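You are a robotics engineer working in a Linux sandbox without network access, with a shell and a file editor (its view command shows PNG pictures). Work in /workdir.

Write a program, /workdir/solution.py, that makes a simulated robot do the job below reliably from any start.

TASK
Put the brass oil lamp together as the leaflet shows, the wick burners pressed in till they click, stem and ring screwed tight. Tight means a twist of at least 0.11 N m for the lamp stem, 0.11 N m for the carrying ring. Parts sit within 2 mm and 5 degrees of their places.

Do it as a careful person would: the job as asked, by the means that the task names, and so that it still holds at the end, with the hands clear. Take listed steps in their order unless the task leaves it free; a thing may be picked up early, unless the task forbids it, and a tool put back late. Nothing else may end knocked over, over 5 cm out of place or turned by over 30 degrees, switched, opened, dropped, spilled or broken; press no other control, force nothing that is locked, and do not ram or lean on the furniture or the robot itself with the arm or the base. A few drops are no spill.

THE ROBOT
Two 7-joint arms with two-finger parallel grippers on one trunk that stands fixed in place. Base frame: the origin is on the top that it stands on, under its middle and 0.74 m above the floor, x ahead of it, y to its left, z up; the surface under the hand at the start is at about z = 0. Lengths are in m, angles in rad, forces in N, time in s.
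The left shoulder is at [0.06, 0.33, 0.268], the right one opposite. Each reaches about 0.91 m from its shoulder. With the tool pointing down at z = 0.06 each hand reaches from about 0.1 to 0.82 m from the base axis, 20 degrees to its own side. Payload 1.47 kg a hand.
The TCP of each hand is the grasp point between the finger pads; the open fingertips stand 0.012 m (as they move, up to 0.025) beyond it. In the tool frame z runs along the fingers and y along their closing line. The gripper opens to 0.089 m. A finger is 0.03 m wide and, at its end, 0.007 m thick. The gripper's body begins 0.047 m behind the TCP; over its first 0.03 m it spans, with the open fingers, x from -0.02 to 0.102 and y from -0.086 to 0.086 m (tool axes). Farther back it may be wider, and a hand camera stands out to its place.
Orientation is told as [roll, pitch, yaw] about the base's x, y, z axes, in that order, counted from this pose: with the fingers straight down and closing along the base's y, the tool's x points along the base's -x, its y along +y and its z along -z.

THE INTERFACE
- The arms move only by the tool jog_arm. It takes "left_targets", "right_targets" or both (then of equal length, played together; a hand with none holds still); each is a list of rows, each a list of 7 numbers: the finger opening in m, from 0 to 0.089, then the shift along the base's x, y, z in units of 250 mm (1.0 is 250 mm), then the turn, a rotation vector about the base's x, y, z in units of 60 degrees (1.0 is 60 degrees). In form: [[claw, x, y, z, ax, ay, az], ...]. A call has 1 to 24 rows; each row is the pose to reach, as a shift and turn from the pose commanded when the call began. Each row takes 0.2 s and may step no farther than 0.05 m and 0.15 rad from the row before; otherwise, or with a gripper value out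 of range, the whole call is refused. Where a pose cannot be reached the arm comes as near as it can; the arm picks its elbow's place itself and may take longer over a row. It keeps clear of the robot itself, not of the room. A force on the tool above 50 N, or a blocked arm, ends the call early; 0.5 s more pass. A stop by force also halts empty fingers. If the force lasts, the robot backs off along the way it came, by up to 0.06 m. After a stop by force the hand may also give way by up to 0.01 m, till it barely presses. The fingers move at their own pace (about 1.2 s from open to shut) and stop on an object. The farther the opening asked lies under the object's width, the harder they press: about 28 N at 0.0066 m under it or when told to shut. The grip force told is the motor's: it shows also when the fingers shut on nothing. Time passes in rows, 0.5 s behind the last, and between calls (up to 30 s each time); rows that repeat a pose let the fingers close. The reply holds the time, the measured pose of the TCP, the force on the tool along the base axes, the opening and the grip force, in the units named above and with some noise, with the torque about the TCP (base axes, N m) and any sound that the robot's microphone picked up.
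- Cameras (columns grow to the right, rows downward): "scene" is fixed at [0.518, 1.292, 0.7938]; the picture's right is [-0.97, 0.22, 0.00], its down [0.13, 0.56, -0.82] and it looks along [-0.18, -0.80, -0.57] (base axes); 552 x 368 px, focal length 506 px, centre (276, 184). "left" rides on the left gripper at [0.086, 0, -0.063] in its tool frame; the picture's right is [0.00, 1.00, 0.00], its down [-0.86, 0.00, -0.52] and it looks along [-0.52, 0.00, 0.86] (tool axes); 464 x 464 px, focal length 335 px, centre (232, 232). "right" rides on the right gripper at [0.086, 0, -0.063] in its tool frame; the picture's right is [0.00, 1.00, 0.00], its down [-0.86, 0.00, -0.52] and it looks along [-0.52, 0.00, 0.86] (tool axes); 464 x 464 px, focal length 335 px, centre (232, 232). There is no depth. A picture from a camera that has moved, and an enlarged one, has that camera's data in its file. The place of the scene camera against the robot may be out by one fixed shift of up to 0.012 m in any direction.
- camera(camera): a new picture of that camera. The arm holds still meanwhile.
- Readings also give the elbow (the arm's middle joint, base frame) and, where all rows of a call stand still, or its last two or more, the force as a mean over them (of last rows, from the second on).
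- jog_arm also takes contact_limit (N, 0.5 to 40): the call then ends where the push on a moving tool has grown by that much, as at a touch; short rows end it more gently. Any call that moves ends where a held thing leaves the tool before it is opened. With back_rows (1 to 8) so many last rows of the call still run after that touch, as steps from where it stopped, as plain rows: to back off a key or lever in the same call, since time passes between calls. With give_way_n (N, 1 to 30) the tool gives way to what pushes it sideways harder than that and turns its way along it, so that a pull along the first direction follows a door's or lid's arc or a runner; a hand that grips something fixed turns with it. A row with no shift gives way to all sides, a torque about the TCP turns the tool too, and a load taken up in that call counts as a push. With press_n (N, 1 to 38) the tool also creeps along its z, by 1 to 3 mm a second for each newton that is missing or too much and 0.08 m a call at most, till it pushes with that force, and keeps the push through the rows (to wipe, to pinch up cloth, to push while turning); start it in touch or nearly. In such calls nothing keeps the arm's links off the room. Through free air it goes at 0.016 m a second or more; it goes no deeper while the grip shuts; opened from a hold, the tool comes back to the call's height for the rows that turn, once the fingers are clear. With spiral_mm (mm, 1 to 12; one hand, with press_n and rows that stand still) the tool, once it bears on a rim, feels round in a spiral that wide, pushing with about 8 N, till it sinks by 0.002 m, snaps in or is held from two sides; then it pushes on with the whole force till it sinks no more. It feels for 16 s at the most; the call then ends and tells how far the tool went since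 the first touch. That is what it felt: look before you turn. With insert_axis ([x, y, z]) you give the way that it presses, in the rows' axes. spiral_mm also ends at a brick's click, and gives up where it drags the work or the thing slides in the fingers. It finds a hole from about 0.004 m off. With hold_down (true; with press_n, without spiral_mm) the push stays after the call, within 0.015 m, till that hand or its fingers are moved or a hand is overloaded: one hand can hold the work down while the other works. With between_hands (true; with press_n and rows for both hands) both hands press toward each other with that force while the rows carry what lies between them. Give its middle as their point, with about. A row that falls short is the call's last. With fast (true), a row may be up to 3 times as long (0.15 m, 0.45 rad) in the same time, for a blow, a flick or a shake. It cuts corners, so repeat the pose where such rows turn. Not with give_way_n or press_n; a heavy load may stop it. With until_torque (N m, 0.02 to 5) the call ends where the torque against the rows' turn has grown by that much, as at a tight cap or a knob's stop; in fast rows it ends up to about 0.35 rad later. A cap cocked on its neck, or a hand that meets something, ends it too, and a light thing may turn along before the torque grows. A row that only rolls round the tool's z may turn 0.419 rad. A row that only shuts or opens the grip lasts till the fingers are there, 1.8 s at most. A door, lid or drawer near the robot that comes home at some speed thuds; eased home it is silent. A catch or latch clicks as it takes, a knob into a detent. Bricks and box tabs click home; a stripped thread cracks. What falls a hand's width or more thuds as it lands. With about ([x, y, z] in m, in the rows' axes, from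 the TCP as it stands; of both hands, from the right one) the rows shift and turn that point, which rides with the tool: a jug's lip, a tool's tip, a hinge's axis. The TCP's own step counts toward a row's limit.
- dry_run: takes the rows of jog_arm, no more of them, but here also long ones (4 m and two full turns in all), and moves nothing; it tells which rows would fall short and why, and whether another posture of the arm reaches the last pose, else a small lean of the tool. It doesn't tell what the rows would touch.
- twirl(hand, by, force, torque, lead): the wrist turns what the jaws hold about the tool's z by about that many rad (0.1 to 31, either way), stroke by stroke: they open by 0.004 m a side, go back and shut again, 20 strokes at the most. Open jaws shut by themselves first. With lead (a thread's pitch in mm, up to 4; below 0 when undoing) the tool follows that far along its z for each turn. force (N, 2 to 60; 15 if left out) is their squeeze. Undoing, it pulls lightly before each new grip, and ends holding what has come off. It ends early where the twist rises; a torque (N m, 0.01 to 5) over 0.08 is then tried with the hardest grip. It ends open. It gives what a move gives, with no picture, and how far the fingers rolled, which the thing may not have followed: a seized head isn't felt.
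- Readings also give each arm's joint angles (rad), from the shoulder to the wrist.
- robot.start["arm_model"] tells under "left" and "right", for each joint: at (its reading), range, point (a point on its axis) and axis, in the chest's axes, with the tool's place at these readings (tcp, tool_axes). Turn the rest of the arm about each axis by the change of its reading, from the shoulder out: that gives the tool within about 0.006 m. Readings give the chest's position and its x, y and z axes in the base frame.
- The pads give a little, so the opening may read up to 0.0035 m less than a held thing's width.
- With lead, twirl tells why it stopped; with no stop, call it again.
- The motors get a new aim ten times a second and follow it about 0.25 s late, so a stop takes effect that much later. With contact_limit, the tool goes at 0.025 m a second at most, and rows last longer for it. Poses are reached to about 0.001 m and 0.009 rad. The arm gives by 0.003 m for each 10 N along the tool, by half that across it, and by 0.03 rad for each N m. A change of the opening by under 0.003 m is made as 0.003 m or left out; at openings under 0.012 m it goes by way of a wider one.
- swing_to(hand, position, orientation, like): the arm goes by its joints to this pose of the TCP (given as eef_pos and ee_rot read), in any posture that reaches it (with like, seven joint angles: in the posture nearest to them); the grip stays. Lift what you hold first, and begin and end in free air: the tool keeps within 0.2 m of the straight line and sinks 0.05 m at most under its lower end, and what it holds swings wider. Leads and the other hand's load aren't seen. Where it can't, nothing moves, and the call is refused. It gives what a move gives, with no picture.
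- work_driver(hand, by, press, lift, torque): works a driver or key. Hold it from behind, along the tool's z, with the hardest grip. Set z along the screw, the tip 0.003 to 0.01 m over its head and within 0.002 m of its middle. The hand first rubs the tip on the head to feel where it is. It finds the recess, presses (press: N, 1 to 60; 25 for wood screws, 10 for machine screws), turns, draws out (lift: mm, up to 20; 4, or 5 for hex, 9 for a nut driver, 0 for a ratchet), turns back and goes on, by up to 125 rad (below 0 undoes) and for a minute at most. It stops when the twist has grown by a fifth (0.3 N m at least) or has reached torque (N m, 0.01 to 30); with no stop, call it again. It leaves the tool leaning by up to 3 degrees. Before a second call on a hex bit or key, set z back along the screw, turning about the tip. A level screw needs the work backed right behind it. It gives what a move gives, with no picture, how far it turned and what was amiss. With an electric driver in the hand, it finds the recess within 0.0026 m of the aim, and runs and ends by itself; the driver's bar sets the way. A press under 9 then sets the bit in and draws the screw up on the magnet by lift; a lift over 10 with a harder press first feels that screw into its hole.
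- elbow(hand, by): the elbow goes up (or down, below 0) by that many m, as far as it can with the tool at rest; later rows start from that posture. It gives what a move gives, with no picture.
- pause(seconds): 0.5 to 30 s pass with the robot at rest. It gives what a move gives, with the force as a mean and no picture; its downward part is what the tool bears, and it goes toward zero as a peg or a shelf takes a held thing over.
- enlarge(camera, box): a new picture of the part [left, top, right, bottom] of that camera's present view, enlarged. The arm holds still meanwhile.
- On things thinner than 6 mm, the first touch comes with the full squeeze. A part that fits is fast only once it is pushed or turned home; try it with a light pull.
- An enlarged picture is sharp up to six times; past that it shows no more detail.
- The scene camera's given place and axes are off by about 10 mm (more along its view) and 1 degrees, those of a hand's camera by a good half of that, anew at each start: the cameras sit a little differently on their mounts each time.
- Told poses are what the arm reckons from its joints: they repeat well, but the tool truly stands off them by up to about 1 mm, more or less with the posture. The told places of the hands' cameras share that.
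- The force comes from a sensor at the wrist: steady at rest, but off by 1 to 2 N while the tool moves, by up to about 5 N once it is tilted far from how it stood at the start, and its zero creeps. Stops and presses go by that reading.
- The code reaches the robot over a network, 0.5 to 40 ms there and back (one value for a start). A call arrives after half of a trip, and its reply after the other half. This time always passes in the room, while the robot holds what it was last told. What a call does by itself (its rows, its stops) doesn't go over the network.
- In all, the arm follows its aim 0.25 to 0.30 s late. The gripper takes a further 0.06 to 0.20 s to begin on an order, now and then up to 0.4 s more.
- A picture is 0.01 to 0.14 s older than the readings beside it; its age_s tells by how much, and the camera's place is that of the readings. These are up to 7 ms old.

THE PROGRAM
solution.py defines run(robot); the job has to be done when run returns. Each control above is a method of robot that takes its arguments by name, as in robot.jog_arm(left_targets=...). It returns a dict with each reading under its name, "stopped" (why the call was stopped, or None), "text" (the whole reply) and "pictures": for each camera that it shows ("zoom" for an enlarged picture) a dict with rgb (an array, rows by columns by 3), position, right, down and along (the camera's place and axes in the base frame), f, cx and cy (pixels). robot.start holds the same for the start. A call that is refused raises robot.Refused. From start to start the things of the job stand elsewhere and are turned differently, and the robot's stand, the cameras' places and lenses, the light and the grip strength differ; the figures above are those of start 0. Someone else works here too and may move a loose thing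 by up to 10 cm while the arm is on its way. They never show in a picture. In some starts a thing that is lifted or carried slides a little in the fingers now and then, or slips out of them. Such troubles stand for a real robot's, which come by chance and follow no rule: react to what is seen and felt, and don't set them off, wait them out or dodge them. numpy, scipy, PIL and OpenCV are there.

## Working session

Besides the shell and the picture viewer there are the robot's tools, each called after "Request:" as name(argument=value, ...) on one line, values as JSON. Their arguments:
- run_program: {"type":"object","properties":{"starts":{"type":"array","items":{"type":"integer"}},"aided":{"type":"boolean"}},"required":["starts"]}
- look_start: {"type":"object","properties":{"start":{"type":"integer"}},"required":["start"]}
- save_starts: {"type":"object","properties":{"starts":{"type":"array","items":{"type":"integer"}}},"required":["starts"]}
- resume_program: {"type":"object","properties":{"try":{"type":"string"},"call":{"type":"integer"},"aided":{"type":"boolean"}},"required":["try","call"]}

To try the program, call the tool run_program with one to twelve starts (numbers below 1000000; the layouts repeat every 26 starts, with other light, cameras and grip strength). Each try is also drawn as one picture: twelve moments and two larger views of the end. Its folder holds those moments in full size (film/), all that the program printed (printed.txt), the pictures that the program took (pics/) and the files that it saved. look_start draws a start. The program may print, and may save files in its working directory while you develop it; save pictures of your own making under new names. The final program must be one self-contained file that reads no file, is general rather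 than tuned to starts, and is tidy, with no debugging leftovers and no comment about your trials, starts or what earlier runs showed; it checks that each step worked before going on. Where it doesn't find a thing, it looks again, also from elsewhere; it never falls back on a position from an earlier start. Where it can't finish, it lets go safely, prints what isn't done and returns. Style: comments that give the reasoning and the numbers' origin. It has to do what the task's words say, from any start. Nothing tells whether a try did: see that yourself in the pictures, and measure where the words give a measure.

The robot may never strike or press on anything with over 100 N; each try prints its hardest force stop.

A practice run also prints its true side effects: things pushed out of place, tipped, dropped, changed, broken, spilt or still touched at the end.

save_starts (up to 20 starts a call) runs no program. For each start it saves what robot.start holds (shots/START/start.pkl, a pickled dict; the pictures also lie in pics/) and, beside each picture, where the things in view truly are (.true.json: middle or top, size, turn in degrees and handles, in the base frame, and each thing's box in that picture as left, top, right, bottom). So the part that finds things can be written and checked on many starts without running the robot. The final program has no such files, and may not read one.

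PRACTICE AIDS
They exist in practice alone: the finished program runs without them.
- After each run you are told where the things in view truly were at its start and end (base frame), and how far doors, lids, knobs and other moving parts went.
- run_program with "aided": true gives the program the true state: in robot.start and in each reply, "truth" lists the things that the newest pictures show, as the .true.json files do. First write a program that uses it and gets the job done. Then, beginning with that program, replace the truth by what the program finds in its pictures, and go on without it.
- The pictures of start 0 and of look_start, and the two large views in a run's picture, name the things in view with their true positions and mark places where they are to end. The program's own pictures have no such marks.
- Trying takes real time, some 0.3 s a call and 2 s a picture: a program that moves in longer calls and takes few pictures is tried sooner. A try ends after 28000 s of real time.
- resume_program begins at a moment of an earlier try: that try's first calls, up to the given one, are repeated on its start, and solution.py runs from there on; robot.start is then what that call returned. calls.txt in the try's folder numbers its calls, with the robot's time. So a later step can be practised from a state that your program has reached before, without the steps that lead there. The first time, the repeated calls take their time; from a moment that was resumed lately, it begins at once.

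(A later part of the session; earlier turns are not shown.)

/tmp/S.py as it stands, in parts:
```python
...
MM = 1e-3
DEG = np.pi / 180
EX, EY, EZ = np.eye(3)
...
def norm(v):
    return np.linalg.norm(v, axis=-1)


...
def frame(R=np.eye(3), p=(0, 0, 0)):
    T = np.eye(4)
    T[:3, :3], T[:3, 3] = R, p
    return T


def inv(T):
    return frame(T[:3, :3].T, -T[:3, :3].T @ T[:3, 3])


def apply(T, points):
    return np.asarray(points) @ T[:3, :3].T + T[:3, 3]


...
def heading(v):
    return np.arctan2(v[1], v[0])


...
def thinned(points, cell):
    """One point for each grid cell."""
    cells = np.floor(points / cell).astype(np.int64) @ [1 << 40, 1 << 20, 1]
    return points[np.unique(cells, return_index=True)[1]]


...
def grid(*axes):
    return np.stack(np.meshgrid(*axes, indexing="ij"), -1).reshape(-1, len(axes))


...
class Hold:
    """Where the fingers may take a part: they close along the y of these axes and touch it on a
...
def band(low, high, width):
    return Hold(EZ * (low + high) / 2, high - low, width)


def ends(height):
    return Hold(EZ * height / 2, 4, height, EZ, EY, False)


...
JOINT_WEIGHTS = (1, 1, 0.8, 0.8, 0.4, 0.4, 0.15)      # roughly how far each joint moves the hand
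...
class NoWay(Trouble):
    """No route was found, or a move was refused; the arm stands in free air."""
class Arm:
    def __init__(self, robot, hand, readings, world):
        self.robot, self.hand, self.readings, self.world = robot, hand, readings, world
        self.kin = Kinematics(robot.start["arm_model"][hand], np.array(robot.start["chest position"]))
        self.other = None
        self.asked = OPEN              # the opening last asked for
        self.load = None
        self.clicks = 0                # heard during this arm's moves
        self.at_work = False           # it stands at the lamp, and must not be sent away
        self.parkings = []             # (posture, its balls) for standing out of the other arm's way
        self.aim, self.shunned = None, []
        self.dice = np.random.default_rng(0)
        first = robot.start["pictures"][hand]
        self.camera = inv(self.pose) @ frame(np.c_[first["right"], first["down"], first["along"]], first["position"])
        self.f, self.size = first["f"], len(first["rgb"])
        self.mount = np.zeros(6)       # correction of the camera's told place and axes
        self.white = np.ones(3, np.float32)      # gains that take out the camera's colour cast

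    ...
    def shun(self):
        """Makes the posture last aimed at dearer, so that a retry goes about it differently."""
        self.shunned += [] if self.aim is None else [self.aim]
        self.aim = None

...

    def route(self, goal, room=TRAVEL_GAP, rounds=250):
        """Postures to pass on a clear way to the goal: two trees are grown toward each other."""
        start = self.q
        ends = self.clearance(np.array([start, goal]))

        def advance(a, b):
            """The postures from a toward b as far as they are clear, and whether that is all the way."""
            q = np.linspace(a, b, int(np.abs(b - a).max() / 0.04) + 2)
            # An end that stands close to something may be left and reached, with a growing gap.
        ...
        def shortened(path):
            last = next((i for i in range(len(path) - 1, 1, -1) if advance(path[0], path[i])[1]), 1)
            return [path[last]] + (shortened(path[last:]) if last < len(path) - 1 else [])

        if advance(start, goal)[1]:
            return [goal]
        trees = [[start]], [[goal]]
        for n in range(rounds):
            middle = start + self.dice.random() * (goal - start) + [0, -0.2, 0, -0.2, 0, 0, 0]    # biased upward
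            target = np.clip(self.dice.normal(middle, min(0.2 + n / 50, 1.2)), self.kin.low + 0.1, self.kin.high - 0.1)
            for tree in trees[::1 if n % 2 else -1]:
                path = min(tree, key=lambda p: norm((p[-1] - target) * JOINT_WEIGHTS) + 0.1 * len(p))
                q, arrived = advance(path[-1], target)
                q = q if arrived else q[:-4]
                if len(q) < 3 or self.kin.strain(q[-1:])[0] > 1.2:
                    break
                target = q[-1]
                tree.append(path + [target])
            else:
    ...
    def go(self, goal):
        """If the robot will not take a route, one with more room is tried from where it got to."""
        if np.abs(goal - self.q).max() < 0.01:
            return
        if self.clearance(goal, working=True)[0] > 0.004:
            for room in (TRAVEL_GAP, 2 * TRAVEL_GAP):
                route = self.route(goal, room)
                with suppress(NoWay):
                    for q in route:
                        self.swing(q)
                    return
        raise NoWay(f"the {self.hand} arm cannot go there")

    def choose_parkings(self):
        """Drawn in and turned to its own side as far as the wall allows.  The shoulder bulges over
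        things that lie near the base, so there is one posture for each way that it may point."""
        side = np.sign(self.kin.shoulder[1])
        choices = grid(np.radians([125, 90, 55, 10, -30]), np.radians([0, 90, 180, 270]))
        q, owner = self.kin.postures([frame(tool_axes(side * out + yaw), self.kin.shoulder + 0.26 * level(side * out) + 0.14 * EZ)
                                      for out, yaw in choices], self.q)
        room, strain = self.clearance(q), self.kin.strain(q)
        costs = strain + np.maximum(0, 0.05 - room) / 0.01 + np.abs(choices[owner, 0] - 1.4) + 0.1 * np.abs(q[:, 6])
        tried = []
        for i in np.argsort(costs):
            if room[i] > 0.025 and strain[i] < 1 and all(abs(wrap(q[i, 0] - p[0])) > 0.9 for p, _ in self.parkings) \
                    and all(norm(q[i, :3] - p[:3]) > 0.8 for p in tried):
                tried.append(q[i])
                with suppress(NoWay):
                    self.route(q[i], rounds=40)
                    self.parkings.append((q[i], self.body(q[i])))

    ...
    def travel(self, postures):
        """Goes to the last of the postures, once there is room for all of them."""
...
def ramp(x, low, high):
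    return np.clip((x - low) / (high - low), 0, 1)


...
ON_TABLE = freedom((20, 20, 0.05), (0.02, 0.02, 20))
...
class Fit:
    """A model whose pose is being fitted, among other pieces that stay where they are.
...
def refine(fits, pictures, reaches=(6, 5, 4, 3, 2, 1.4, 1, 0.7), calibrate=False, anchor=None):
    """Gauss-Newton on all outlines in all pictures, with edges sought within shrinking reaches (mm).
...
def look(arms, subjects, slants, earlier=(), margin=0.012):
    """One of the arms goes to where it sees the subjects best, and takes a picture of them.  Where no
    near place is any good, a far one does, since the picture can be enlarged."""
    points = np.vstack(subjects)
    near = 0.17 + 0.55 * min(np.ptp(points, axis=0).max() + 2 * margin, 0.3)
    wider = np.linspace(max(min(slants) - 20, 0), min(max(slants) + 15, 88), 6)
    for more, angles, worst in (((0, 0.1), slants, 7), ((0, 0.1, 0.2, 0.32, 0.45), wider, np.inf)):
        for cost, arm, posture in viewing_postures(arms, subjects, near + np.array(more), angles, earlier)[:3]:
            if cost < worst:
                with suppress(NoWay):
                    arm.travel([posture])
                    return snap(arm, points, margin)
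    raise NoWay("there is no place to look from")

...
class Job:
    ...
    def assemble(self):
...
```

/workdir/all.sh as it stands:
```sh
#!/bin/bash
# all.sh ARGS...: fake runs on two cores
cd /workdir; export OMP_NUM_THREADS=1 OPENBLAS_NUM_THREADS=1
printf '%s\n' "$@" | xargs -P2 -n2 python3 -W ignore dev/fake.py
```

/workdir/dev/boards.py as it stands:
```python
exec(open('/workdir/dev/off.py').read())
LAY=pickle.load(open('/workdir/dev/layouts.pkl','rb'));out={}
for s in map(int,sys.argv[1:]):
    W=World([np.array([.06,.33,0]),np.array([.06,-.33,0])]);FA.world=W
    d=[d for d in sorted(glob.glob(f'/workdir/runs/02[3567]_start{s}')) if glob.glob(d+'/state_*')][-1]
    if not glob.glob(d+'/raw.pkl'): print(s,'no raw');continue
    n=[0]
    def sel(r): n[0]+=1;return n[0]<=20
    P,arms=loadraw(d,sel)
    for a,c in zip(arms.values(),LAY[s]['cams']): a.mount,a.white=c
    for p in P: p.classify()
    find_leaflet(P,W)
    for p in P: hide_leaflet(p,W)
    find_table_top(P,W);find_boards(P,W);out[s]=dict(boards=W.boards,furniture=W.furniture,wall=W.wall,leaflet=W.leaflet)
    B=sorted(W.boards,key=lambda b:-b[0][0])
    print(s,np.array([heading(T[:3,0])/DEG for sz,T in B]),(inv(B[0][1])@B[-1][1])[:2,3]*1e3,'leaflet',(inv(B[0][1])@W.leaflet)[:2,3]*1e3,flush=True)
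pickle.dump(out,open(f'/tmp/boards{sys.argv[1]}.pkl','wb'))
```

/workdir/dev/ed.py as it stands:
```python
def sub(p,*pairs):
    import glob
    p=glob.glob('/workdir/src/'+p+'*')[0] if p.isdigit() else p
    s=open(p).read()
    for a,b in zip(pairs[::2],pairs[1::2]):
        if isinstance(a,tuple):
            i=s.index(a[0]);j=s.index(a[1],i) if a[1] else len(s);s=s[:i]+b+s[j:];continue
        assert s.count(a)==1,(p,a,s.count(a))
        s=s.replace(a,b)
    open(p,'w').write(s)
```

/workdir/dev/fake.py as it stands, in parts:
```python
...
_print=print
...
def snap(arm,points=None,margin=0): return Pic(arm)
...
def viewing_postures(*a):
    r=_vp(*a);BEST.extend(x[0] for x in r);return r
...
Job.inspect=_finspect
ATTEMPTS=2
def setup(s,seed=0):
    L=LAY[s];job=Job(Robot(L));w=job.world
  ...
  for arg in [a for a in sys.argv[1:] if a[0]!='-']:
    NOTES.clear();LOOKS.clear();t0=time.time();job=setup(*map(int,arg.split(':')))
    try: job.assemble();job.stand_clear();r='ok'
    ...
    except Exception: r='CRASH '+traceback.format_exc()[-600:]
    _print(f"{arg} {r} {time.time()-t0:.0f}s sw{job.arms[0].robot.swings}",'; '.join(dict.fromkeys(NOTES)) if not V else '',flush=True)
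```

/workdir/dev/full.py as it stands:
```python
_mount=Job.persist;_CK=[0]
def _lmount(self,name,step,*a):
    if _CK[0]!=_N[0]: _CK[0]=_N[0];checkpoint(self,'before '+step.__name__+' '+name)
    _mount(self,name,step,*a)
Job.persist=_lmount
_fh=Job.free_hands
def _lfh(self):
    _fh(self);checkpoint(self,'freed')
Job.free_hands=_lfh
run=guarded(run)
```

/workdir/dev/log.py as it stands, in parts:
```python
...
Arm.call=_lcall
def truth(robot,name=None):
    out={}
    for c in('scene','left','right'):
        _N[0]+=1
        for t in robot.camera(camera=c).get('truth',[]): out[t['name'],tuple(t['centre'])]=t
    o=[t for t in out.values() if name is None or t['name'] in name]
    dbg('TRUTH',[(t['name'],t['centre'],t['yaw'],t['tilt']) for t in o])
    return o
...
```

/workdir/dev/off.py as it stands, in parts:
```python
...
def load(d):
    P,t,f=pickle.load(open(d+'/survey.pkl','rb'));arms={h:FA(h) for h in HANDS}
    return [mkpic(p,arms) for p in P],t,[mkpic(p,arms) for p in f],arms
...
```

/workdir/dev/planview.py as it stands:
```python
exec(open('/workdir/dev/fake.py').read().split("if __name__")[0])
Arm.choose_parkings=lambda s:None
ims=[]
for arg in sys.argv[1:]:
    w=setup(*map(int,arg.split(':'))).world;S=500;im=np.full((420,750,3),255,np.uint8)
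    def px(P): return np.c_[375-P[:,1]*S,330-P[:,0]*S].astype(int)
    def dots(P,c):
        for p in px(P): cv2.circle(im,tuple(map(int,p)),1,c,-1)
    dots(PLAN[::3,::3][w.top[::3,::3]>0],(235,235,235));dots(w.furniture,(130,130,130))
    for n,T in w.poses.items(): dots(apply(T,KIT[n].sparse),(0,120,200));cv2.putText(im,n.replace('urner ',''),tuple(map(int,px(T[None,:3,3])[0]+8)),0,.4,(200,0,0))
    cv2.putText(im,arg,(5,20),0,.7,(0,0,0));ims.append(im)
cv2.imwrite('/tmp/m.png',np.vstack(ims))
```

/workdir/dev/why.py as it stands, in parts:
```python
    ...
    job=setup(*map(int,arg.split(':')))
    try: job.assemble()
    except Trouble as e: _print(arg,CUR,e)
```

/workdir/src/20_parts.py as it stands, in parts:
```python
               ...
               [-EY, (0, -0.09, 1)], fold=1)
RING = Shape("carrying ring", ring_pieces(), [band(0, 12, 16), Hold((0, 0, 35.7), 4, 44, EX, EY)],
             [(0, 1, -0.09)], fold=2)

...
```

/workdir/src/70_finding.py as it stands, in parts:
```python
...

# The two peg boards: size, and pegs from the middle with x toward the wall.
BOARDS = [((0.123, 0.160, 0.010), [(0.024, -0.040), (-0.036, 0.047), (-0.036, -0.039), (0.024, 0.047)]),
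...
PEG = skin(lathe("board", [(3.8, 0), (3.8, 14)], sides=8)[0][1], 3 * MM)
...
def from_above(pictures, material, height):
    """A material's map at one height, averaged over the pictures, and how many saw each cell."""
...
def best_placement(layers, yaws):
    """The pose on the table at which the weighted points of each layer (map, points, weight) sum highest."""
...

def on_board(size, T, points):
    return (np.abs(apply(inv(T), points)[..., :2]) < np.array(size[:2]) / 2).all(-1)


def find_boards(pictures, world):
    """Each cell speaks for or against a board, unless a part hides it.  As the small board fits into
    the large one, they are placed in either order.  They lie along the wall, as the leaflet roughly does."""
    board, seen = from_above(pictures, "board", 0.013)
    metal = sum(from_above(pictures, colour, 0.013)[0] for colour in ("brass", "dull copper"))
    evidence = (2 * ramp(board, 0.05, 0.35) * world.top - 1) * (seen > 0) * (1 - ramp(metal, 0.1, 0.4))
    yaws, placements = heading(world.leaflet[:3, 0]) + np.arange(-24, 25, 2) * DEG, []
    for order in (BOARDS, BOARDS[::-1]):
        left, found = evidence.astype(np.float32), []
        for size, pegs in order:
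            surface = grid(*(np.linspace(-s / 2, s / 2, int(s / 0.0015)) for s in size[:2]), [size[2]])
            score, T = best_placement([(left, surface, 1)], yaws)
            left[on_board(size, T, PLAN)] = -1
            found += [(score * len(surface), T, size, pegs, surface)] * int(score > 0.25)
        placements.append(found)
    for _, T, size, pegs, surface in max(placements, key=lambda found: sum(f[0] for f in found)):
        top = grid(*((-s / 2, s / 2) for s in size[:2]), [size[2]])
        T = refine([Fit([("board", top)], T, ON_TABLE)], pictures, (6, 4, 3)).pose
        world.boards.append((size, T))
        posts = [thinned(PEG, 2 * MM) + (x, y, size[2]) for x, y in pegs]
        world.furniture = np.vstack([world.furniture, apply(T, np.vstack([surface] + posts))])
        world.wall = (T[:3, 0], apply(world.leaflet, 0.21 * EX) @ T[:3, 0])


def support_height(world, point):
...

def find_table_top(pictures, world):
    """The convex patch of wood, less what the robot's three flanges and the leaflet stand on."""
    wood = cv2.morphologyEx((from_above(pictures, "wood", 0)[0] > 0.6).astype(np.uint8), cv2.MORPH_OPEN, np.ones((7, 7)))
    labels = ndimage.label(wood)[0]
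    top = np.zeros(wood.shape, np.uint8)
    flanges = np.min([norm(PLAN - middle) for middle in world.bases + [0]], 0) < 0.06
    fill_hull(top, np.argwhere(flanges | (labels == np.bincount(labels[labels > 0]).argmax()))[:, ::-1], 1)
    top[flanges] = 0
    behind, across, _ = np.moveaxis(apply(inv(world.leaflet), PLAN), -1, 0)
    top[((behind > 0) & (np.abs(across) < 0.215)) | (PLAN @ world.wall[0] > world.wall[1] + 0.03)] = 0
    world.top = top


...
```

```bash
cd /workdir && cat > /tmp/e.py <<'EOF'
exec(open('dev/ed.py').read())
sub('70',('# The two peg boards','PEG = '),'''# The two peg boards, fixed side by side along the wall: size, place along the wall, and pegs from
# the board's middle, with x toward the wall.
BOARDS = [((0.142, 0.190, 0.016), -0.242, [(0.019, 0.040), (0.027, -0.066)]),
          ((0.123, 0.160, 0.010), 0.242, [(0.024, -0.040), (-0.036, 0.047), (-0.036, -0.039), (0.024, 0.047)])]
''',
('def on_board','def find_table_top'),'''def find_boards(pictures, world):
    """Each cell speaks for or against a board, unless a part hides it.  The leaflet tells roughly
    how the wall runs."""
    board, seen = from_above(pictures, "board", 0.013)
    metal = sum(from_above(pictures, colour, 0.013)[0] for colour in ("brass", "dull copper"))
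    evidence = np.float32((2 * ramp(board, 0.05, 0.35) * world.top - 1) * (seen > 0) * (1 - ramp(metal, 0.1, 0.4)))
    tops = [grid(*(np.linspace(-s / 2, s / 2, int(s / 0.0015)) for s in size[:2]), [size[2]]) for size, _, _ in BOARDS]
    both = np.vstack([top + along * EY for top, (_, along, _) in zip(tops, BOARDS)])
    score, middle = best_placement([(evidence, both, 1)], heading(world.leaflet[:3, 0]) + np.arange(-30, 30, 0.5) * DEG)
    for top, (size, along, pegs) in zip(tops, BOARDS) if score > 0.2 else []:
        corners = grid(*((-s / 2, s / 2) for s in size[:2]), [size[2]])
        T = refine([Fit([("board", corners)], middle @ frame(p=along * EY), ON_TABLE)], pictures, (6, 4, 3)).pose
        world.boards.append((size, T))
        posts = [thinned(PEG, 2 * MM) + (x, y, size[2]) for x, y in pegs]
        world.furniture = np.vstack([world.furniture, apply(T, np.vstack([top] + posts))])
        world.wall = (middle[:3, 0], apply(world.leaflet, 0.21 * EX) @ middle[:3, 0])


def support_height(world, point):
    return max([size[2] for size, T in world.boards
                if (np.abs(apply(inv(T), point)[:2]) < np.array(size[:2]) / 2).all()] + [0.0])


''')
EOF
python3 /tmp/e.py; sed -i 's/out\[s\]=dict(/out[s]=dict(top=W.top,/' dev/boards.py; export OMP_NUM_THREADS=1 OPENBLAS_NUM_THREADS=1; python3 -W ignore dev/boards.py $(seq 0 12) > /tmp/b1.txt 2>&1 & python3 -W ignore dev/boards.py $(seq 13 25) >/tmp/b2.txt 2>&1; wait; cat /tmp/b1.txt /tmp/b2.txt | sed 's/leaflet.*//' | paste - - 
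```

```text
0 [-45.02 -44.84] [ -5.06 484.4 ] 	1 [-0.15  0.11] [ -5.1  485.15] 
2 [0.02 0.01] [ -3.51 484.22] 	3 [-45.09 -44.91] [ -4.09 484.3 ] 
4 [-44.94 -44.72] [ -3.33 484.28] 	5 [-0.01 -0.06] [ -2.61 484.75] 
6 [-44.96 -44.81] [ -3.69 484.22] 	7 [ 0.09 -0.05] [ -2.36 484.07] 
8 [0.01 0.13] [ -3.03 484.27] 	9 [ 0.03 -0.05] [ -3.4  484.43] 
10 [0.12 0.02] [ -2.87 484.  ] 	11 [-44.99 -44.86] [ -4.16 484.  ] 
12 [-44.98 -44.83] [ -5.17 484.67] 	13 [ 0.02 -0.04] [ -3.44 483.68] 
14 [-44.91 -44.79] [ -3.8  483.82] 	15 [0.01 0.11] [ -2.87 483.58] 
16 [-0.01  0.03] [ -3.15 484.67] 	17 [-44.94 -44.85] [ -3.67 484.7 ] 
18 [-44.97 -44.76] [ -4.48 484.21] 	19 [-45.02 -44.85] [ -4.58 484.37] 
20 [0.01 0.16] [ -4.02 484.55] 	21 [-0.    0.09] [ -3.35 484.78] 
22 [-45.   -44.85] [ -3.96 484.1 ] 	23 [0.07 0.06] [ -2.94 483.54] 
24 [-45.   -44.77] [ -4.17 484.16] 	25 [-45.02 -44.89] [ -4.14 484.45] 
```

```bash
cd /workdir && python3 - <<'EOF'
import pickle
L=pickle.load(open('dev/layouts.pkl','rb'))
for f in('0','13'):
    for s,d in pickle.load(open(f'/tmp/boards{f}.pkl','rb')).items(): L[s].update(d)
pickle.dump(L,open('dev/layouts.pkl','wb'))
exec(open('dev/ed.py').read())
sub('/workdir/dev/why.py',"    try: job.assemble()","    for a in job.arms: _print(a.hand,*[p[0] for p in a.parkings])\n    try: job.assemble()")
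EOF
export OMP_NUM_THREADS=1 OPENBLAS_NUM_THREADS=1; python3 -W ignore dev/why.py 7 21 | cut -c1-250 > /tmp/w7.txt & python3 -W ignore dev/why.py 9 16 | cut -c1-250 > /tmp/w9.txt; wait; cat /tmp/w7.txt /tmp/w9.txt | head -90
```

```text
left [-1.87 -0.7   0.17  2.1   0.11  1.73 -0.15] [-0.97 -0.75 -0.33  2.1  -0.23  1.76  0.31] [ 0.02 -1.17 -0.58  2.02 -0.63  2.12 -0.6 ] [-2.79 -0.75  0.33  2.1   0.23  1.76 -0.31] [ 1.42 -1.17 -0.58  2.02 -0.63  2.12 -0.6 ]
right [-1.87 -0.7   0.17  2.1   0.11  1.73 -0.15] [-0.97 -0.75 -0.33  2.1  -0.23  1.76  0.31] [ 0.34 -1.01 -0.57  2.06 -0.52  1.96  0.76] [-2.79 -0.75  0.33  2.1   0.23  1.76 -0.31] [ 1.42 -1.17 -0.58  2.02 -0.63  2.12 -0.6 ]
right ['persist', 'press_in', 'reach_for', 'travel', 'go'] 
 from q[ 0.27 -1.4   1.48  2.14  0.4   0.99 -1.91] tcp[-0.01  0.14  0.24] all25 post25 other91(26,3) world169 elbow114 
 to   q[ 1.07  0.39  0.38  1.5  -0.15  1.28  1.46] tcp[0.18 0.24 0.25] all31 post179 other44(29,2) world31 elbow303 
 other q[ 1.42 -1.17 -0.58  2.02 -0.63  2.12 -0.6 ] tcp[0.32 0.38 0.41] all45 post294 other148(4,28) world233 elbow45 
 line [ 25  27  25  20  14   4  -7 -14 -26 -49 -62 -52 -26   2  26  51  73  98 101  79  59  42  27  21  31]
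right ['persist', 'press_in', 'reach_for', 'travel', 'go'] 
 from q[ 0.27 -1.4   1.48  2.14  0.4   0.99 -1.91] tcp[-0.01  0.14  0.24] all25 post25 other91(26,3) world169 elbow114 
 to   q[ 1.07  0.39  0.38  1.5  -0.15  1.28  1.46] tcp[0.18 0.24 0.25] all31 post179 other44(29,2) world31 elbow303 
 other q[ 1.42 -1.17 -0.58  2.02 -0.63  2.12 -0.6 ] tcp[0.32 0.38 0.41] all45 post294 other148(4,28) world233 elbow45 
 line [ 25  27  25  20  14   4  -7 -14 -26 -49 -62 -52 -26   2  26  51  73  98 101  79  59  42  27  21  31]
7 ['burner 3'] no clear way for the right arm
left [-0.71 -0.82 -0.45  2.09 -0.33  1.81  0.46] [ 0.55 -1.12 -0.58  2.03 -0.6   2.07 -0.66]
right [-1.87 -0.7   0.17  2.1   0.11  1.73 -0.15] [-0.96 -0.75 -0.33  2.1  -0.23  1.76  0.32] [ 0.02 -1.17 -0.58  2.02 -0.63  2.12 -0.6 ] [-2.78 -0.75  0.33  2.1   0.23  1.76 -0.31] [ 1.42 -1.17 -0.58  2.02 -0.63  2.12 -0.6 ]
right ['measure', 'look', 'look', 'travel', 'go'] 
 from q[-1.87 -0.7   0.17  2.1   0.11  1.73 -0.15] tcp[ 0.06 -0.59  0.41] all148 post158 other225(8,14) world256 elbow148 
 to   q[ 0.17 -1.39  1.5   1.8   0.34  1.22 -1.79] tcp[-0.1   0.16  0.25] all76 post90 other78(26,3) world178 elbow109 
 other q[ 0.68  0.38  0.24  2.2  -0.17  2.16 -0.01] tcp[0.19 0.23 0.2 ] all7 post203 other225(14,8) world7 elbow349 
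 line [148 132 117 102  88  75  63  51  41  33  25  20  16  14  13 -20 -60 -41 -51 -57 -42 -41 -17  24  76]
right ['measure', 'look', 'look', 'travel', 'go'] 
 from q[-1.87 -0.7   0.17  2.1   0.11  1.73 -0.15] tcp[ 0.06 -0.59  0.41] all148 post158 other225(8,14) world256 elbow148 
 to   q[ 0.17 -1.39  1.5   1.8   0.34  1.22 -1.79] tcp[-0.1   0.16  0.25] all76 post90 other78(26,3) world178 elbow109 
 other q[ 0.68  0.38  0.24  2.2  -0.17  2.16 -0.01] tcp[0.19 0.23 0.2 ] all7 post203 other225(14,8) world7 elbow349 
 line [148 132 117 102  88  75  63  51  41  33  25  20  16  14  13 -20 -60 -41 -51 -57 -42 -41 -17  24  76]
right ['measure', 'look', 'look', 'travel', 'go'] 
 from q[-1.87 -0.7   0.17  2.1   0.11  1.73 -0.15] tcp[ 0.06 -0.59  0.41] all148 post158 other225(8,14) world256 elbow148 
 to   q[ 0.12 -1.23  1.41  1.75  0.37  1.28 -1.93] tcp[-0.08  0.17  0.3 ] all52 post52 other62(26,3) world230 elbow102 
 other q[ 0.68  0.38  0.24  2.2  -0.17  2.16 -0.01] tcp[0.19 0.23 0.2 ] all7 post203 other225(14,8) world7 elbow349 
 line [148 134 121 108  95  84  73  63  54  46  39  34  30  28  27  21 -44 -47 -63 -29 -50 -50 -27  11  52]
right ['measure', 'look', 'look', 'travel', 'go'] 
 from q[-1.87 -0.7   0.17  2.1   0.11  1.73 -0.15] tcp[ 0.06 -0.59  0.41] all148 post158 other225(8,14) world256 elbow148 
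 to   q[ 0.12 -1.23  1.41  1.75  0.37  1.28 -1.93] tcp[-0.08  0.17  0.3 ] all52 post52 other62(26,3) world230 elbow102 
 other q[ 0.68  0.38  0.24  2.2  -0.17  2.16 -0.01] tcp[0.19 0.23 0.2 ] all7 post203 other225(14,8) world7 elbow349 
 line [148 134 121 108  95  84  73  63  54  46  39  34  30  28  27  21 -44 -47 -63 -29 -50 -50 -27  11  52]
right ['persist', 'press_in', 'reach_for', 'travel', 'go'] 
 from q[-2.09 -0.56 -1.31  2.28 -1.2   2.03 -0.6 ] tcp[-0.13 -0.01  0.26] all30 post30 other242(26,3) world188 elbow297 
 to   q[-2.6  -1.3  -1.26  1.38 -1.34  1.91  2.  ] tcp[0.18 0.24 0.25] all25 post256 other45(29,2) world25 elbow145 
 other q[ 0.55 -1.12 -0.58  2.03 -0.6   2.07 -0.66] tcp[0.21 0.54 0.41] all56 post225 other253(4,26) world236 elbow56 
 line [ 30  29  29  19   4 -14 -34 -53 -56 -46 -36 -38 -25  -5  18  18  10 -11 -29 -42 -52 -36 -27  -1  25]
right ['persist', 'press_in', 'reach_for', 'travel', 'go'] 
 from q[-2.09 -0.56 -1.31  2.28 -1.2   2.03 -0.6 ] tcp[-0.13 -0.01  0.26] all30 post30 other242(26,3) world188 elbow297 
 to   q[-2.6  -1.3  -1.26  1.38 -1.34  1.91  2.  ] tcp[0.18 0.24 0.25] all25 post256 other45(29,2) world25 elbow145 
 other q[ 0.55 -1.12 -0.58  2.03 -0.6   2.07 -0.66] tcp[0.21 0.54 0.41] all56 post225 other253(4,26) world236 elbow56 
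 line [ 30  29  29  19   4 -14 -34 -53 -56 -46 -36 -38 -25  -5  18  18  10 -11 -29 -42 -52 -36 -27  -1  25]
21 ['burner 3'] no clear way for the right arm
left [ 2.36  0.8   2.72  2.09 -0.3   1.79  0.42]
right [-1.87 -0.7   0.17  2.1   0.11  1.73 -0.15] [-0.97 -0.75 -0.33  2.1  -0.23  1.76  0.32] [ 0.02 -1.17 -0.58  2.02 -0.63  2.12 -0.6 ] [-2.79 -0.75  0.33  2.1   0.23  1.76 -0.31] [ 1.42 -1.17 -0.58  2.02 -0.63  2.12 -0.6 ]
left ['examine', 'look', 'look', 'travel', 'go'] 
 from q[ 2.68 -1.07  0.58  2.04  0.57  2.03  0.73] tcp[-0.09  0.54  0.41] all42 post345 other42(7,30) world239 elbow68 
 to   q[ 1.13 -0.97 -0.77  2.23 -0.72  1.87 -0.53] tcp[0.35 0.42 0.31] all41 post268 other44(28,30) world244 elbow181 
 other q[ 1.1   0.55  0.19  1.39 -0.08  1.23  1.07] tcp[0.26 0.25 0.2 ] all42 post195 other42(30,7) world167 elbow325 
 line [ 42  49  54  48  43  40  38  37  38  39  42  46  49  14 -22 -57 -58 -48 -55 -57 -56 -49 -19  10  41]
NONE burner 2 [ 0.12 -0.05  0.01] z [-0.5   0.87 -0.  ] -> [0.18 0.25 0.14] 0 [('l', 0, 0), ('r', 0, 0)] pitches []
left ['_fpick', 'pick', 'travel', 'make_room', 'go'] 
 from q[-0.13  0.82  1.08  1.9  -1.19  0.53 -2.59] tcp[ 0.47 -0.15  0.12] all39 post238 other223(21,34) world65 elbow362 
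 to   q[ 2.36  0.8   2.72  2.09 -0.3   1.79  0.42] tcp[0.06 0.59 0.41] all129 post139 other454(7,3) world252 elbow129 
 other q[ 1.42 -1.17 -0.58  2.02 -0.63  2.12 -0.6 ] tcp[ 0.32 -0.38  0.41] all45 post294 other223(34,21) world234 elbow45 
 line [ 39  53  68  29 -34 -42  -6  39  -3 -21 -58 -38  -6  14   9  20  38  45  52  66  85 106 116 127 129]
9 ['burner 2'] the left arm cannot make way
left [-1.87 -0.7   0.17  2.1   0.11  1.73 -0.15] [-0.97 -0.75 -0.33  2.1  -0.23  1.76  0.32] [ 0.25 -0.96 -0.55  2.06 -0.48  1.92  0.69] [-2.79 -0.75  0.33  2.1   0.23  1.76 -0.31] [ 1.42 -1.17 -0.58  2.02 -0.63  2.12 -0.6 ]
right [-1.87 -0.7   0.17  2.11  0.11  1.73 -0.15] [-0.97 -0.75 -0.33  2.1  -0.23  1.76  0.31] [ 0.02 -1.17 -0.58  2.02 -0.63  2.12 -0.6 ] [-2.79 -0.75  0.33  2.1   0.23  1.76 -0.31] [ 1.42 -1.17 -0.58  2.02 -0.63  2.12 -0.6 ]
right ['measure', 'look', 'look', 'travel', 'go'] 
 from q[ 1.42 -1.17 -0.58  2.02 -0.63  2.12 -0.6 ] tcp[ 0.32 -0.37  0.41] all45 post294 other83(23,34) world234 elbow45 
 to   q[ 2.02 -0.62  0.51  2.51 -0.26  1.8  -0.76] tcp[-0.02 -0.18  0.27] all35 post55 other121(6,34) world235 elbow291 
 other q[ 0.85  0.18  0.51  1.76 -0.09  1.23  0.34] tcp[ 0.19 -0.18  0.26] all7 post186 other83(34,23) world7 elbow319 
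 line [ 45  45  44  18  -7 -30 -46 -74 -65 -71 -78 -61 -43 -21 -14  -3  13  31  48  50  53  49  45  41  35]
right ['measure', 'look', 'look', 'travel', 'go'] 
 from q[ 1.42 -1.17 -0.58  2.02 -0.63  2.12 -0.6 ] tcp[ 0.32 -0.37  0.41] all45 post294 other83(23,34) world234 elbow45 
 to   q[ 2.02 -0.62  0.51  2.51 -0.26  1.8  -0.76] tcp[-0.02 -0.18  0.27] all35 post55 other121(6,34) world235 elbow291 
 other q[ 0.85  0.18  0.51  1.76 -0.09  1.23  0.34] tcp[ 0.19 -0.18  0.26] all7 post186 other83(34,23) world7 elbow319 
 line [ 45  45  44  18  -7 -30 -46 -74 -65 -71 -78 -61 -43 -21 -14  -3  13  31  48  50  53  49  45  41  35]
right ['measure', 'look', 'look', 'travel', 'go'] 
 from q[ 1.42 -1.17 -0.58  2.02 -0.63  2.12 -0.6 ] tcp[ 0.32 -0.37  0.41] all45 post294 other83(23,34) world234 elbow45 
 to   q[ 1.81 -0.97  0.38  2.51 -0.19  1.8  -1.17] tcp[ 0.02 -0.18  0.32] all28 post73 other92(23,31) world244 elbow183 
 other q[ 0.85  0.18  0.51  1.76 -0.09  1.23  0.34] tcp[ 0.19 -0.18  0.26] all7 post186 other83(34,23) world7 elbow319 
 line [ 45  43  42  27   4 -18 -40 -57 -54 -51 -48 -62 -65 -53 -46 -29 -14  -6   6  21  36  42  37  33  28]
right ['measure', 'look', 'look', 'travel', 'go'] 
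 from q[ 1.42 -1.17 -0.58  2.02 -0.63  2.12 -0.6 ] tcp[ 0.32 -0.37  0.41] all45 post294 other83(23,34) world234 elbow45 
 to   q[ 1.81 -0.97  0.38  2.51 -0.19  1.8  -1.17] tcp[ 0.02 -0.18  0.32] all28 post73 other92(23,31) world244 elbow183 
 other q[ 0.85  0.18  0.51  1.76 -0.09  1.23  0.34] tcp[ 0.19 -0.18  0.26] all7 post186 other83(34,23) world7 elbow319 
 line [ 45  43  42  27   4 -18 -40 -57 -54 -51 -48 -62 -65 -53 -46 -29 -14  -6   6  21  36  42  37  33  28]
right ['measure', 'look', 'look', 'travel', 'go'] 
 from q[ 1.42 -1.17 -0.58  2.02 -0.63  2.12 -0.6 ] tcp[ 0.32 -0.37  0.41] all45 post294 other83(23,34) world234 elbow45 
 to   q[ 1.89 -0.69  0.47  2.17 -0.15  1.96 -0.96] tcp[-0.06 -0.18  0.38] all55 post55 other132(6,34) world256 elbow175 
 other q[ 0.85  0.18  0.51  1.76 -0.09  1.23  0.34] tcp[ 0.19 -0.18  0.26] all7 post186 other83(34,23) world7 elbow319 
 line [ 45  42  39  30  10 -10 -26 -38 -46 -35 -34 -47 -57 -69 -45 -28  -5  20  46  69  77  66  55  51  55]
right ['measure', 'look', 'look', 'travel', 'go'] 
 from q[ 1.42 -1.17 -0.58  2.02 -0.63  2.12 -0.6 ] tcp[ 0.32 -0.37  0.41] all45 post294 other83(23,34) world234 elbow45 
 to   q[ 1.89 -0.69  0.47  2.17 -0.15  1.96 -0.96] tcp[-0.06 -0.18  0.38] all55 post55 other132(6,34) world256 elbow175 
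```

```bash
cd /workdir && cat > /tmp/e.py <<'EOF'
exec(open('dev/ed.py').read())
sub('50','rounds=250):','rounds=600):',
('            middle = start + self.dice.random()','            for tree in trees'),'''            target = self.waypoint(start, goal, n)
''',
'''    def route(self''','''    def waypoint(self, start, goal, n):
        """A posture to try in round n: somewhere above the straight way, or drawn in as when parked,
        or one that the arm came by."""
        if n % 5 == 4 and n // 5 < len(self.trail):
            return self.trail[-1 - n // 5]
        middle = start + self.dice.random() * (goal - start) + [0, -0.2, 0, -0.2, 0, 0, 0]
        q = self.dice.normal(middle, min(0.2 + n / 50, 1.2) * self.dice.uniform(0.4, 1))
        if n > 20 and n % 5 < 2:
            q[[1, 3, 4, 5]] = self.dice.normal([-0.7 * np.cos(q[2]), 2.1, 0, 1.7], 0.25)
        return np.clip(q, self.kin.low + 0.1, self.kin.high - 0.1)

    def route(self''',
'''        self.aim, self.shunned = None, []
''','''        self.aim, self.shunned, self.trail = None, [], []
''',
'''                    for q in route:
''','''                    for q in route:
                        self.trail.append(self.q)
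''','rounds=40','rounds=200')
sub('75',('        for cost, arm, posture in viewing_postures','    raise NoWay("there is no place'),'''        for cost, arm, posture in viewing_postures(arms, subjects, near + np.array(more), angles, earlier):
            if cost < worst and len(failed) < 6 and all(norm((posture - q) * JOINT_WEIGHTS) > 0.7 for q in failed):
                with suppress(NoWay):
                    arm.travel([posture])
                    return snap(arm, points, margin)
                failed.append(posture)
                arm.shun()
''','''    for more, angles, worst in''','''    failed = []
    for more, angles, worst in''')
sub('/workdir/dev/fake.py','ATTEMPTS=2\n','''ATTEMPTS=3
_route=Arm.route;_wp=Arm.waypoint;RS=[0,0,0]
def _fwp(s,*a): RS[0]+=1;return _wp(s,*a)
def _froute(s,*a,**k):
    try: return _route(s,*a,**k)
    except NoWay: RS[1+bool(k)]+=1;raise
Arm.route=_froute;Arm.waypoint=_fwp
''','NOTES.clear();','NOTES.clear();RS[:]=0,0,0;','sw{job.arms[0].robot.swings}','sw{job.arms[0].robot.swings} {RS}')
EOF
python3 /tmp/e.py; timeout 570 ./all.sh 7 21 9 16 1 6
```

```text
7 ok 84s sw142 [688, 0, 2] 
9 ok 86s sw156 [3599, 2, 6] burner 2 STAGE c1.8 l w14 p-7>-8 r0
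21 ok 66s sw142 [1353, 0, 3] look8@burner 2
16 ok 82s sw150 [2907, 2, 2] ring STAGE c10.3 r w16 p-2>-2 r-15
1 ok 135s sw193 [5785, 7, 0] burner 1 STAGE c2.9 r w14 p-23>-23 r0; burner 2 STAGE c2.6 l w33 p-0>-0 r0; burner 3 c5.8 l w14 p53>-38 r0
6 ok 75s sw114 [1629, 0, 2] 
```

```bash
cd /workdir && python3 - <<'EOF'
exec(open('dev/ed.py').read())
sub('20','''[band(0, 12, 16), Hold((0, 0, 35.7), 4, 44, EX, EY)],
             [(0, 1, -0.09)]''','''[band(0, 12, 16), Hold((0, 0, 35.7), 4, 44, EX, EY), ends(57.8)],
             [(0, 1, -0.09)]''')
sub('/workdir/dev/log.py','def truth(robot','''_cwd=Arm.check_way_down
def _lcwd(s,by): _N[0]+=1;_cwd(s,by)
Arm.check_way_down=_lcwd
def truth(robot''')
EOF
timeout 400 ./all.sh 16; ./build.sh dev/log.py dev/full.py
```

```text
16 ok 83s sw150 [2907, 2, 2] ring STAGE c10.3 r w16 p-2>-2 r-15
```

Request:
run_program(starts=[52,53,55,56,59,61,64,68])

```text
start 52: the program ran to its end; ended at 1349 s after 817 calls; force stops 0; side effects: none; picture: runs/033_start52/film.png
truly, at the start (base frame, m): lamp foot middle [0.357, 0.227, 0.026], turned -168.0 degrees; glazed bead middle [0.336, 0.41, 0.016], turned -163.0 degrees; oil font middle [0.274, -0.008, 0.023], turned -44.0 degrees; font lid middle [0.602, 0.316, 0.015], turned 62.0 degrees; light shield middle [0.311, 0.548, 0.02], turned 49.0 degrees; lamp stem middle [0.562, 0.407, 0.113], turned -135.0 degrees; wick burner middle [0.174, 0.233, 0.007], turned 62.0 degrees; wick burner middle [0.111, 0.183, 0.007], turned -103.0 degrees; wick burner middle [0.047, 0.116, 0.007], turned -46.0 degrees; carrying ring middle [0.178, 0.291, 0.006], turned -25.0 degrees; leaflet middle [0.597, 0.074, 0.133], turned -129.0 degrees
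truly, at the end (base frame, m): lamp foot middle [0.357, 0.227, 0.026], turned -169.0 degrees; glazed bead middle [0.357, 0.227, 0.102], turned 157.0 degrees; oil font middle [0.37, 0.231, 0.143], turned 106.0 degrees; font lid middle [0.358, 0.227, 0.177], turned 85.0 degrees; light shield middle [0.346, 0.224, 0.216], turned 106.0 degrees; lamp stem middle [0.357, 0.227, 0.143], turned 172.0 degrees; wick burner middle [0.317, 0.265, 0.162], turned -4.0 degrees; wick burner middle [0.344, 0.174, 0.162], turned -178.0 degrees; wick burner middle [0.41, 0.242, 0.162], turned 87.0 degrees; carrying ring middle [0.357, 0.227, 0.265], turned -151.0 degrees; leaflet middle [0.597, 0.074, 0.133], turned -129.0 degrees
The lamp is assembled.

start 53: the program ran to its end; ended at 917 s after 523 calls; force stops 0; side effects: none; picture: runs/033_start53/film.png
truly, at the start (base frame, m): lamp foot middle [0.17, 0.163, 0.026], turned -2.0 degrees; oil font middle [0.301, -0.076, 0.025], turned -86.0 degrees; font lid middle [0.294, 0.295, 0.015], turned 162.0 degrees; light shield middle [0.276, 0.493, 0.025], turned 53.0 degrees; lamp stem middle [0.21, 0.485, 0.113], turned -90.0 degrees; wick burner middle [0.062, -0.134, 0.007], turned -151.0 degrees; leaflet middle [0.465, 0.278, 0.133], turned -93.0 degrees
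truly, at the end (base frame, m): lamp foot middle [0.17, 0.163, 0.026], turned -2.0 degrees; glazed bead middle [0.171, 0.163, 0.102], turned 149.0 degrees; oil font middle [0.166, 0.176, 0.143], turned -165.0 degrees; font lid middle [0.294, 0.295, 0.015], turned 162.0 degrees; light shield middle [0.276, 0.493, 0.025], turned 53.0 degrees; lamp stem middle [0.17, 0.163, 0.143], turned 179.0 degrees; wick burner middle [0.479, -0.081, 0.007], turned -120.0 degrees; wick burner middle [0.057, -0.242, 0.007], turned 57.0 degrees; wick burner middle [0.062, -0.134, 0.007], turned -151.0 degrees; carrying ring middle [0.043, 0.169, 0.006], turned 17.0 degrees
burner 1: the fingers closed to 23 mm on the wick burner
burner 1: there is no way to take the wick burner
burner 1: there is no way to take the wick burner
burner 1: there is no way to take the wick burner
burner 1: there is no way to take the wick burner
burner 1: there is no way to take the wick burner
burner 1: there is no way to take the wick burner
burner 1: there is no way to take the wick burner
burner 1: there is no way to take the wick burner
burner 1: there is no way to take the wick burner
Stopped, because there is no way to take the wick burner.  Not mounted: shield, lid, ring, burner 1, burner 2, burner 3.

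start 55: the program ran to its end; ended at 1348 s after 798 calls; force stops 0; side effects: none; picture: runs/033_start55/film.png
truly, at the start (base frame, m): lamp foot middle [0.273, 0.355, 0.026], turned -27.0 degrees; glazed bead middle [0.4, 0.266, 0.016], turned 116.0 degrees; oil font middle [0.27, -0.023, 0.023], turned -23.0 degrees; font lid middle [0.576, 0.56, 0.015], turned 46.0 degrees; light shield middle [0.474, 0.376, 0.033], turned -7.0 degrees; lamp stem middle [0.562, 0.407, 0.113], turned -135.0 degrees; wick burner middle [0.282, 0.14, 0.007], turned -111.0 degrees; wick burner middle [0.167, 0.199, 0.007], turned 101.0 degrees; wick burner middle [0.223, 0.208, 0.007], turned -80.0 degrees; carrying ring middle [0.046, 0.115, 0.006], turned 14.0 degrees; leaflet middle [0.61, 0.098, 0.133], turned -134.0 degrees
truly, at the end (base frame, m): lamp foot middle [0.27, 0.356, 0.026], turned -32.0 degrees; glazed bead middle [0.27, 0.356, 0.102], turned 144.0 degrees; oil font middle [0.279, 0.366, 0.143], turned 141.0 degrees; font lid middle [0.27, 0.355, 0.177], turned 12.0 degrees; light shield middle [0.263, 0.347, 0.216], turned 140.0 degrees; lamp stem middle [0.27, 0.356, 0.143], turned -161.0 degrees; wick burner middle [0.305, 0.399, 0.162], turned -44.0 degrees; wick burner middle [0.29, 0.304, 0.162], turned -49.0 degrees; wick burner middle [0.216, 0.364, 0.162], turned 73.0 degrees; carrying ring middle [0.27, 0.356, 0.265], turned 156.0 degrees
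lid: the left arm was stopped: stopped (left hand): the held thing left the tool; the commanded pose is now the measured one
shield: the light shield jammed on the stem
The lamp is assembled.

start 56: the program ran to its end; ended at 1134 s after 691 calls; force stops 0; side effects: none; picture: runs/033_start56/film.png
truly, at the start (base frame, m): lamp foot middle [0.267, 0.295, 0.026], turned 178.0 degrees; glazed bead middle [0.408, 0.179, 0.016], turned 69.0 degrees; oil font middle [0.233, 0.05, 0.041], turned -178.0 degrees; font lid middle [0.432, 0.387, 0.025], turned 135.0 degrees; light shield middle [0.456, 0.58, 0.02], turned -26.0 degrees; lamp stem middle [0.562, 0.407, 0.113], turned -135.0 degrees; carrying ring middle [0.143, 0.139, 0.013], turned 139.0 degrees; leaflet middle [0.566, 0.023, 0.133], turned -139.0 degrees
truly, at the end (base frame, m): lamp foot middle [0.267, 0.295, 0.026], turned 177.0 degrees; glazed bead middle [0.268, 0.294, 0.102], turned 10.0 degrees; oil font middle [0.258, 0.284, 0.143], turned -42.0 degrees; font lid middle [0.267, 0.294, 0.177], turned 150.0 degrees; light shield middle [0.256, 0.297, 0.216], turned 77.0 degrees; lamp stem middle [0.267, 0.295, 0.143], turned -161.0 degrees; wick burner middle [0.321, 0.282, 0.162], turned -104.0 degrees; wick burner middle [0.231, 0.253, 0.162], turned -85.0 degrees; wick burner middle [0.251, 0.347, 0.162], turned 2.0 degrees; carrying ring middle [0.144, 0.146, 0.006], turned 157.0 degrees
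burner 1: the right arm was stopped: stopped (right hand): the arm was blocked; the commanded pose is now the measured one
burner 3: the right arm was stopped: stopped (right hand): the held thing left the tool; the commanded pose is now the measured one
ring: there is no way to take the carrying ring
ring: there is no way to take the carrying ring
ring: the fingers closed to 11 mm on the carrying ring
ring: there is no way to take the carrying ring
ring: there is no way to take the carrying ring
ring: there is no way to take the carrying ring
ring: there is no way to take the carrying ring
ring: there is no way to take the carrying ring
ring: there is no way to take the carrying ring
ring: there is no way to take the carrying ring
Stopped, because there is no way to take the carrying ring.  Not mounted: ring.

start 59: the program ran to its end; ended at 1183 s after 706 calls; force stops 0; side effects: none; picture: runs/033_start59/film.png
truly, at the start (base frame, m): lamp foot middle [0.228, 0.225, 0.026], turned -136.0 degrees; glazed bead middle [0.373, 0.234, 0.016], turned -35.0 degrees; oil font middle [0.328, 0.012, 0.041], turned -146.0 degrees; font lid middle [0.089, 0.498, 0.015], turned -174.0 degrees; light shield middle [0.502, 0.516, 0.02], turned -95.0 degrees; lamp stem middle [0.31, 0.485, 0.113], turned -90.0 degrees; wick burner middle [0.182, -0.148, 0.007], turned -4.0 degrees; wick burner middle [0.372, -0.219, 0.007], turned 3.0 degrees; carrying ring middle [0.198, -0.081, 0.015], turned 65.0 degrees; leaflet middle [0.558, 0.224, 0.133], turned -89.0 degrees
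truly, at the end (base frame, m): lamp foot middle [0.228, 0.228, 0.026], turned -145.0 degrees; glazed bead middle [0.228, 0.228, 0.102], turned -141.0 degrees; oil font middle [0.239, 0.237, 0.143], turned 133.0 degrees; font lid middle [0.229, 0.228, 0.177], turned 73.0 degrees; light shield middle [0.22, 0.22, 0.216], turned 132.0 degrees; lamp stem middle [0.228, 0.228, 0.143], turned -150.0 degrees; wick burner middle [0.176, 0.245, 0.162], turned -102.0 degrees; wick burner middle [0.269, 0.265, 0.162], turned -58.0 degrees; wick burner middle [0.241, 0.174, 0.162], turned -51.0 degrees; carrying ring middle [0.228, 0.228, 0.265], turned -138.0 degrees
The lamp is assembled.

start 61: the program ran to its end; ended at 2320 s after 1455 calls; force stops 0; side effects: none; picture: runs/033_start61/film.png
truly, at the start (base frame, m): lamp foot middle [0.239, 0.251, 0.026], turned 17.0 degrees; glazed bead middle [0.464, 0.408, 0.016], turned -152.0 degrees; oil font middle [0.409, -0.078, 0.025], turned 8.0 degrees; font lid middle [0.223, 0.53, 0.021], turned -126.0 degrees; light shield middle [0.233, 0.571, 0.025], turned -180.0 degrees; lamp stem middle [0.31, 0.485, 0.113], turned -90.0 degrees; wick burner middle [0.186, 0.122, 0.007], turned 132.0 degrees; wick burner middle [0.109, -0.034, 0.007], turned -62.0 degrees; wick burner middle [0.346, -0.212, 0.007], turned 148.0 degrees; carrying ring middle [0.31, 0.09, 0.006], turned -174.0 degrees; leaflet middle [0.597, 0.158, 0.133], turned -92.0 degrees
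truly, at the end (base frame, m): lamp foot middle [0.238, 0.249, 0.026], turned 16.0 degrees; oil font middle [0.245, 0.262, 0.143], turned 149.0 degrees; wick burner middle [0.186, 0.122, 0.007], turned 132.0 degrees; wick burner middle [0.259, 0.216, 0.159], turned 34.0 degrees; wick burner middle [0.346, -0.212, 0.007], turned 148.0 degrees; carrying ring middle [0.31, 0.09, 0.006], turned -174.0 degrees
burner 1: the wick burner has not clicked home
burner 1: the wick burner was not found
burner 1: the wick burner was not found
burner 1: the wick burner was not found
burner 1: the wick burner was not found
burner 1: the wick burner was not found
burner 1: the wick burner was not found
burner 1: the wick burner was not found
burner 1: the wick burner was not found
burner 1: the wick burner was not found
Stopped, because the wick burner was not found.  Not mounted: shield, lid, ring, burner 1, burner 2, burner 3.

start 64: the program ran to its end; ended at 1141 s after 769 calls; force stops 0; side effects: none; picture: runs/033_start64/film.png
truly, at the start (base frame, m): lamp foot middle [0.426, 0.176, 0.026], turned -25.0 degrees; glazed bead middle [0.443, 0.497, 0.016], turned -46.0 degrees; oil font middle [0.1, -0.108, 0.025], turned -50.0 degrees; font lid middle [0.291, 0.32, 0.015], turned 85.0 degrees; light shield middle [0.249, 0.421, 0.02], turned 109.0 degrees; lamp stem middle [0.562, 0.407, 0.113], turned -135.0 degrees; wick burner middle [0.356, 0.016, 0.007], turned 162.0 degrees; carrying ring middle [0.154, 0.086, 0.022], turned 27.0 degrees; leaflet middle [0.553, -0.006, 0.133], turned -135.0 degrees
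truly, at the end (base frame, m): lamp foot middle [0.426, 0.176, 0.026], turned -25.0 degrees; oil font middle [0.436, 0.166, 0.143], turned 46.0 degrees; font lid middle [0.291, 0.32, 0.015], turned 85.0 degrees; light shield middle [0.249, 0.421, 0.02], turned 109.0 degrees; lamp stem middle [0.426, 0.176, 0.143], turned -174.0 degrees; wick burner middle [0.439, 0.229, 0.162], turned -179.0 degrees; wick burner middle [0.072, 0.247, 0.007], turned 179.0 degrees; wick burner middle [0.373, 0.16, 0.162], turned 179.0 degrees; carrying ring middle [0.154, 0.086, 0.022], turned 27.0 degrees
bead: the glazed bead is not as expected
burner 3: the right arm cannot go there
burner 3: the right arm cannot go there
burner 3: the right arm cannot go there
burner 3: the right arm cannot go there
burner 3: the left arm cannot go there
burner 3: the right arm cannot go there
burner 3: the right arm cannot go there
burner 3: the right arm cannot go there
burner 3: the right arm cannot go there
burner 3: the right arm cannot go there
Stopped, because the right arm cannot go there.  Not mounted: shield, lid, ring, burner 3.

start 68: the program ran to its end; ended at 1359 s after 786 calls; force stops 0; side effects: none; picture: runs/033_start68/film.png
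truly, at the start (base frame, m): lamp foot middle [0.19, -0.176, 0.026], turned -141.0 degrees; glazed bead middle [0.181, 0.106, 0.016], turned 47.0 degrees; oil font middle [0.392, -0.408, 0.026], turned 9.0 degrees; font lid middle [0.16, -0.014, 0.015], turned 47.0 degrees; light shield middle [0.37, 0.141, 0.02], turned 94.0 degrees; lamp stem middle [0.31, 0.085, 0.113], turned -90.0 degrees; wick burner middle [0.352, -0.245, 0.007], turned 174.0 degrees; wick burner middle [0.188, -0.614, 0.007], turned 102.0 degrees; wick burner middle [0.416, -0.315, 0.007], turned 180.0 degrees; carrying ring middle [0.192, -0.397, 0.006], turned 175.0 degrees; leaflet middle [0.576, -0.196, 0.133], turned -91.0 degrees
truly, at the end (base frame, m): lamp foot middle [0.191, -0.175, 0.026], turned -146.0 degrees; glazed bead middle [0.191, -0.175, 0.102], turned 131.0 degrees; oil font middle [0.202, -0.183, 0.143], turned 54.0 degrees; font lid middle [0.191, -0.175, 0.177], turned 18.0 degrees; light shield middle [0.19, -0.187, 0.216], turned 174.0 degrees; lamp stem middle [0.191, -0.175, 0.143], turned -121.0 degrees; wick burner middle [0.235, -0.208, 0.162], turned 54.0 degrees; wick burner middle [0.141, -0.197, 0.162], turned 112.0 degrees; wick burner middle [0.197, -0.121, 0.162], turned 1.0 degrees; carrying ring middle [0.191, -0.175, 0.265], turned -23.0 degrees
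bead: the left arm cannot make way
The lamp is assembled.
```

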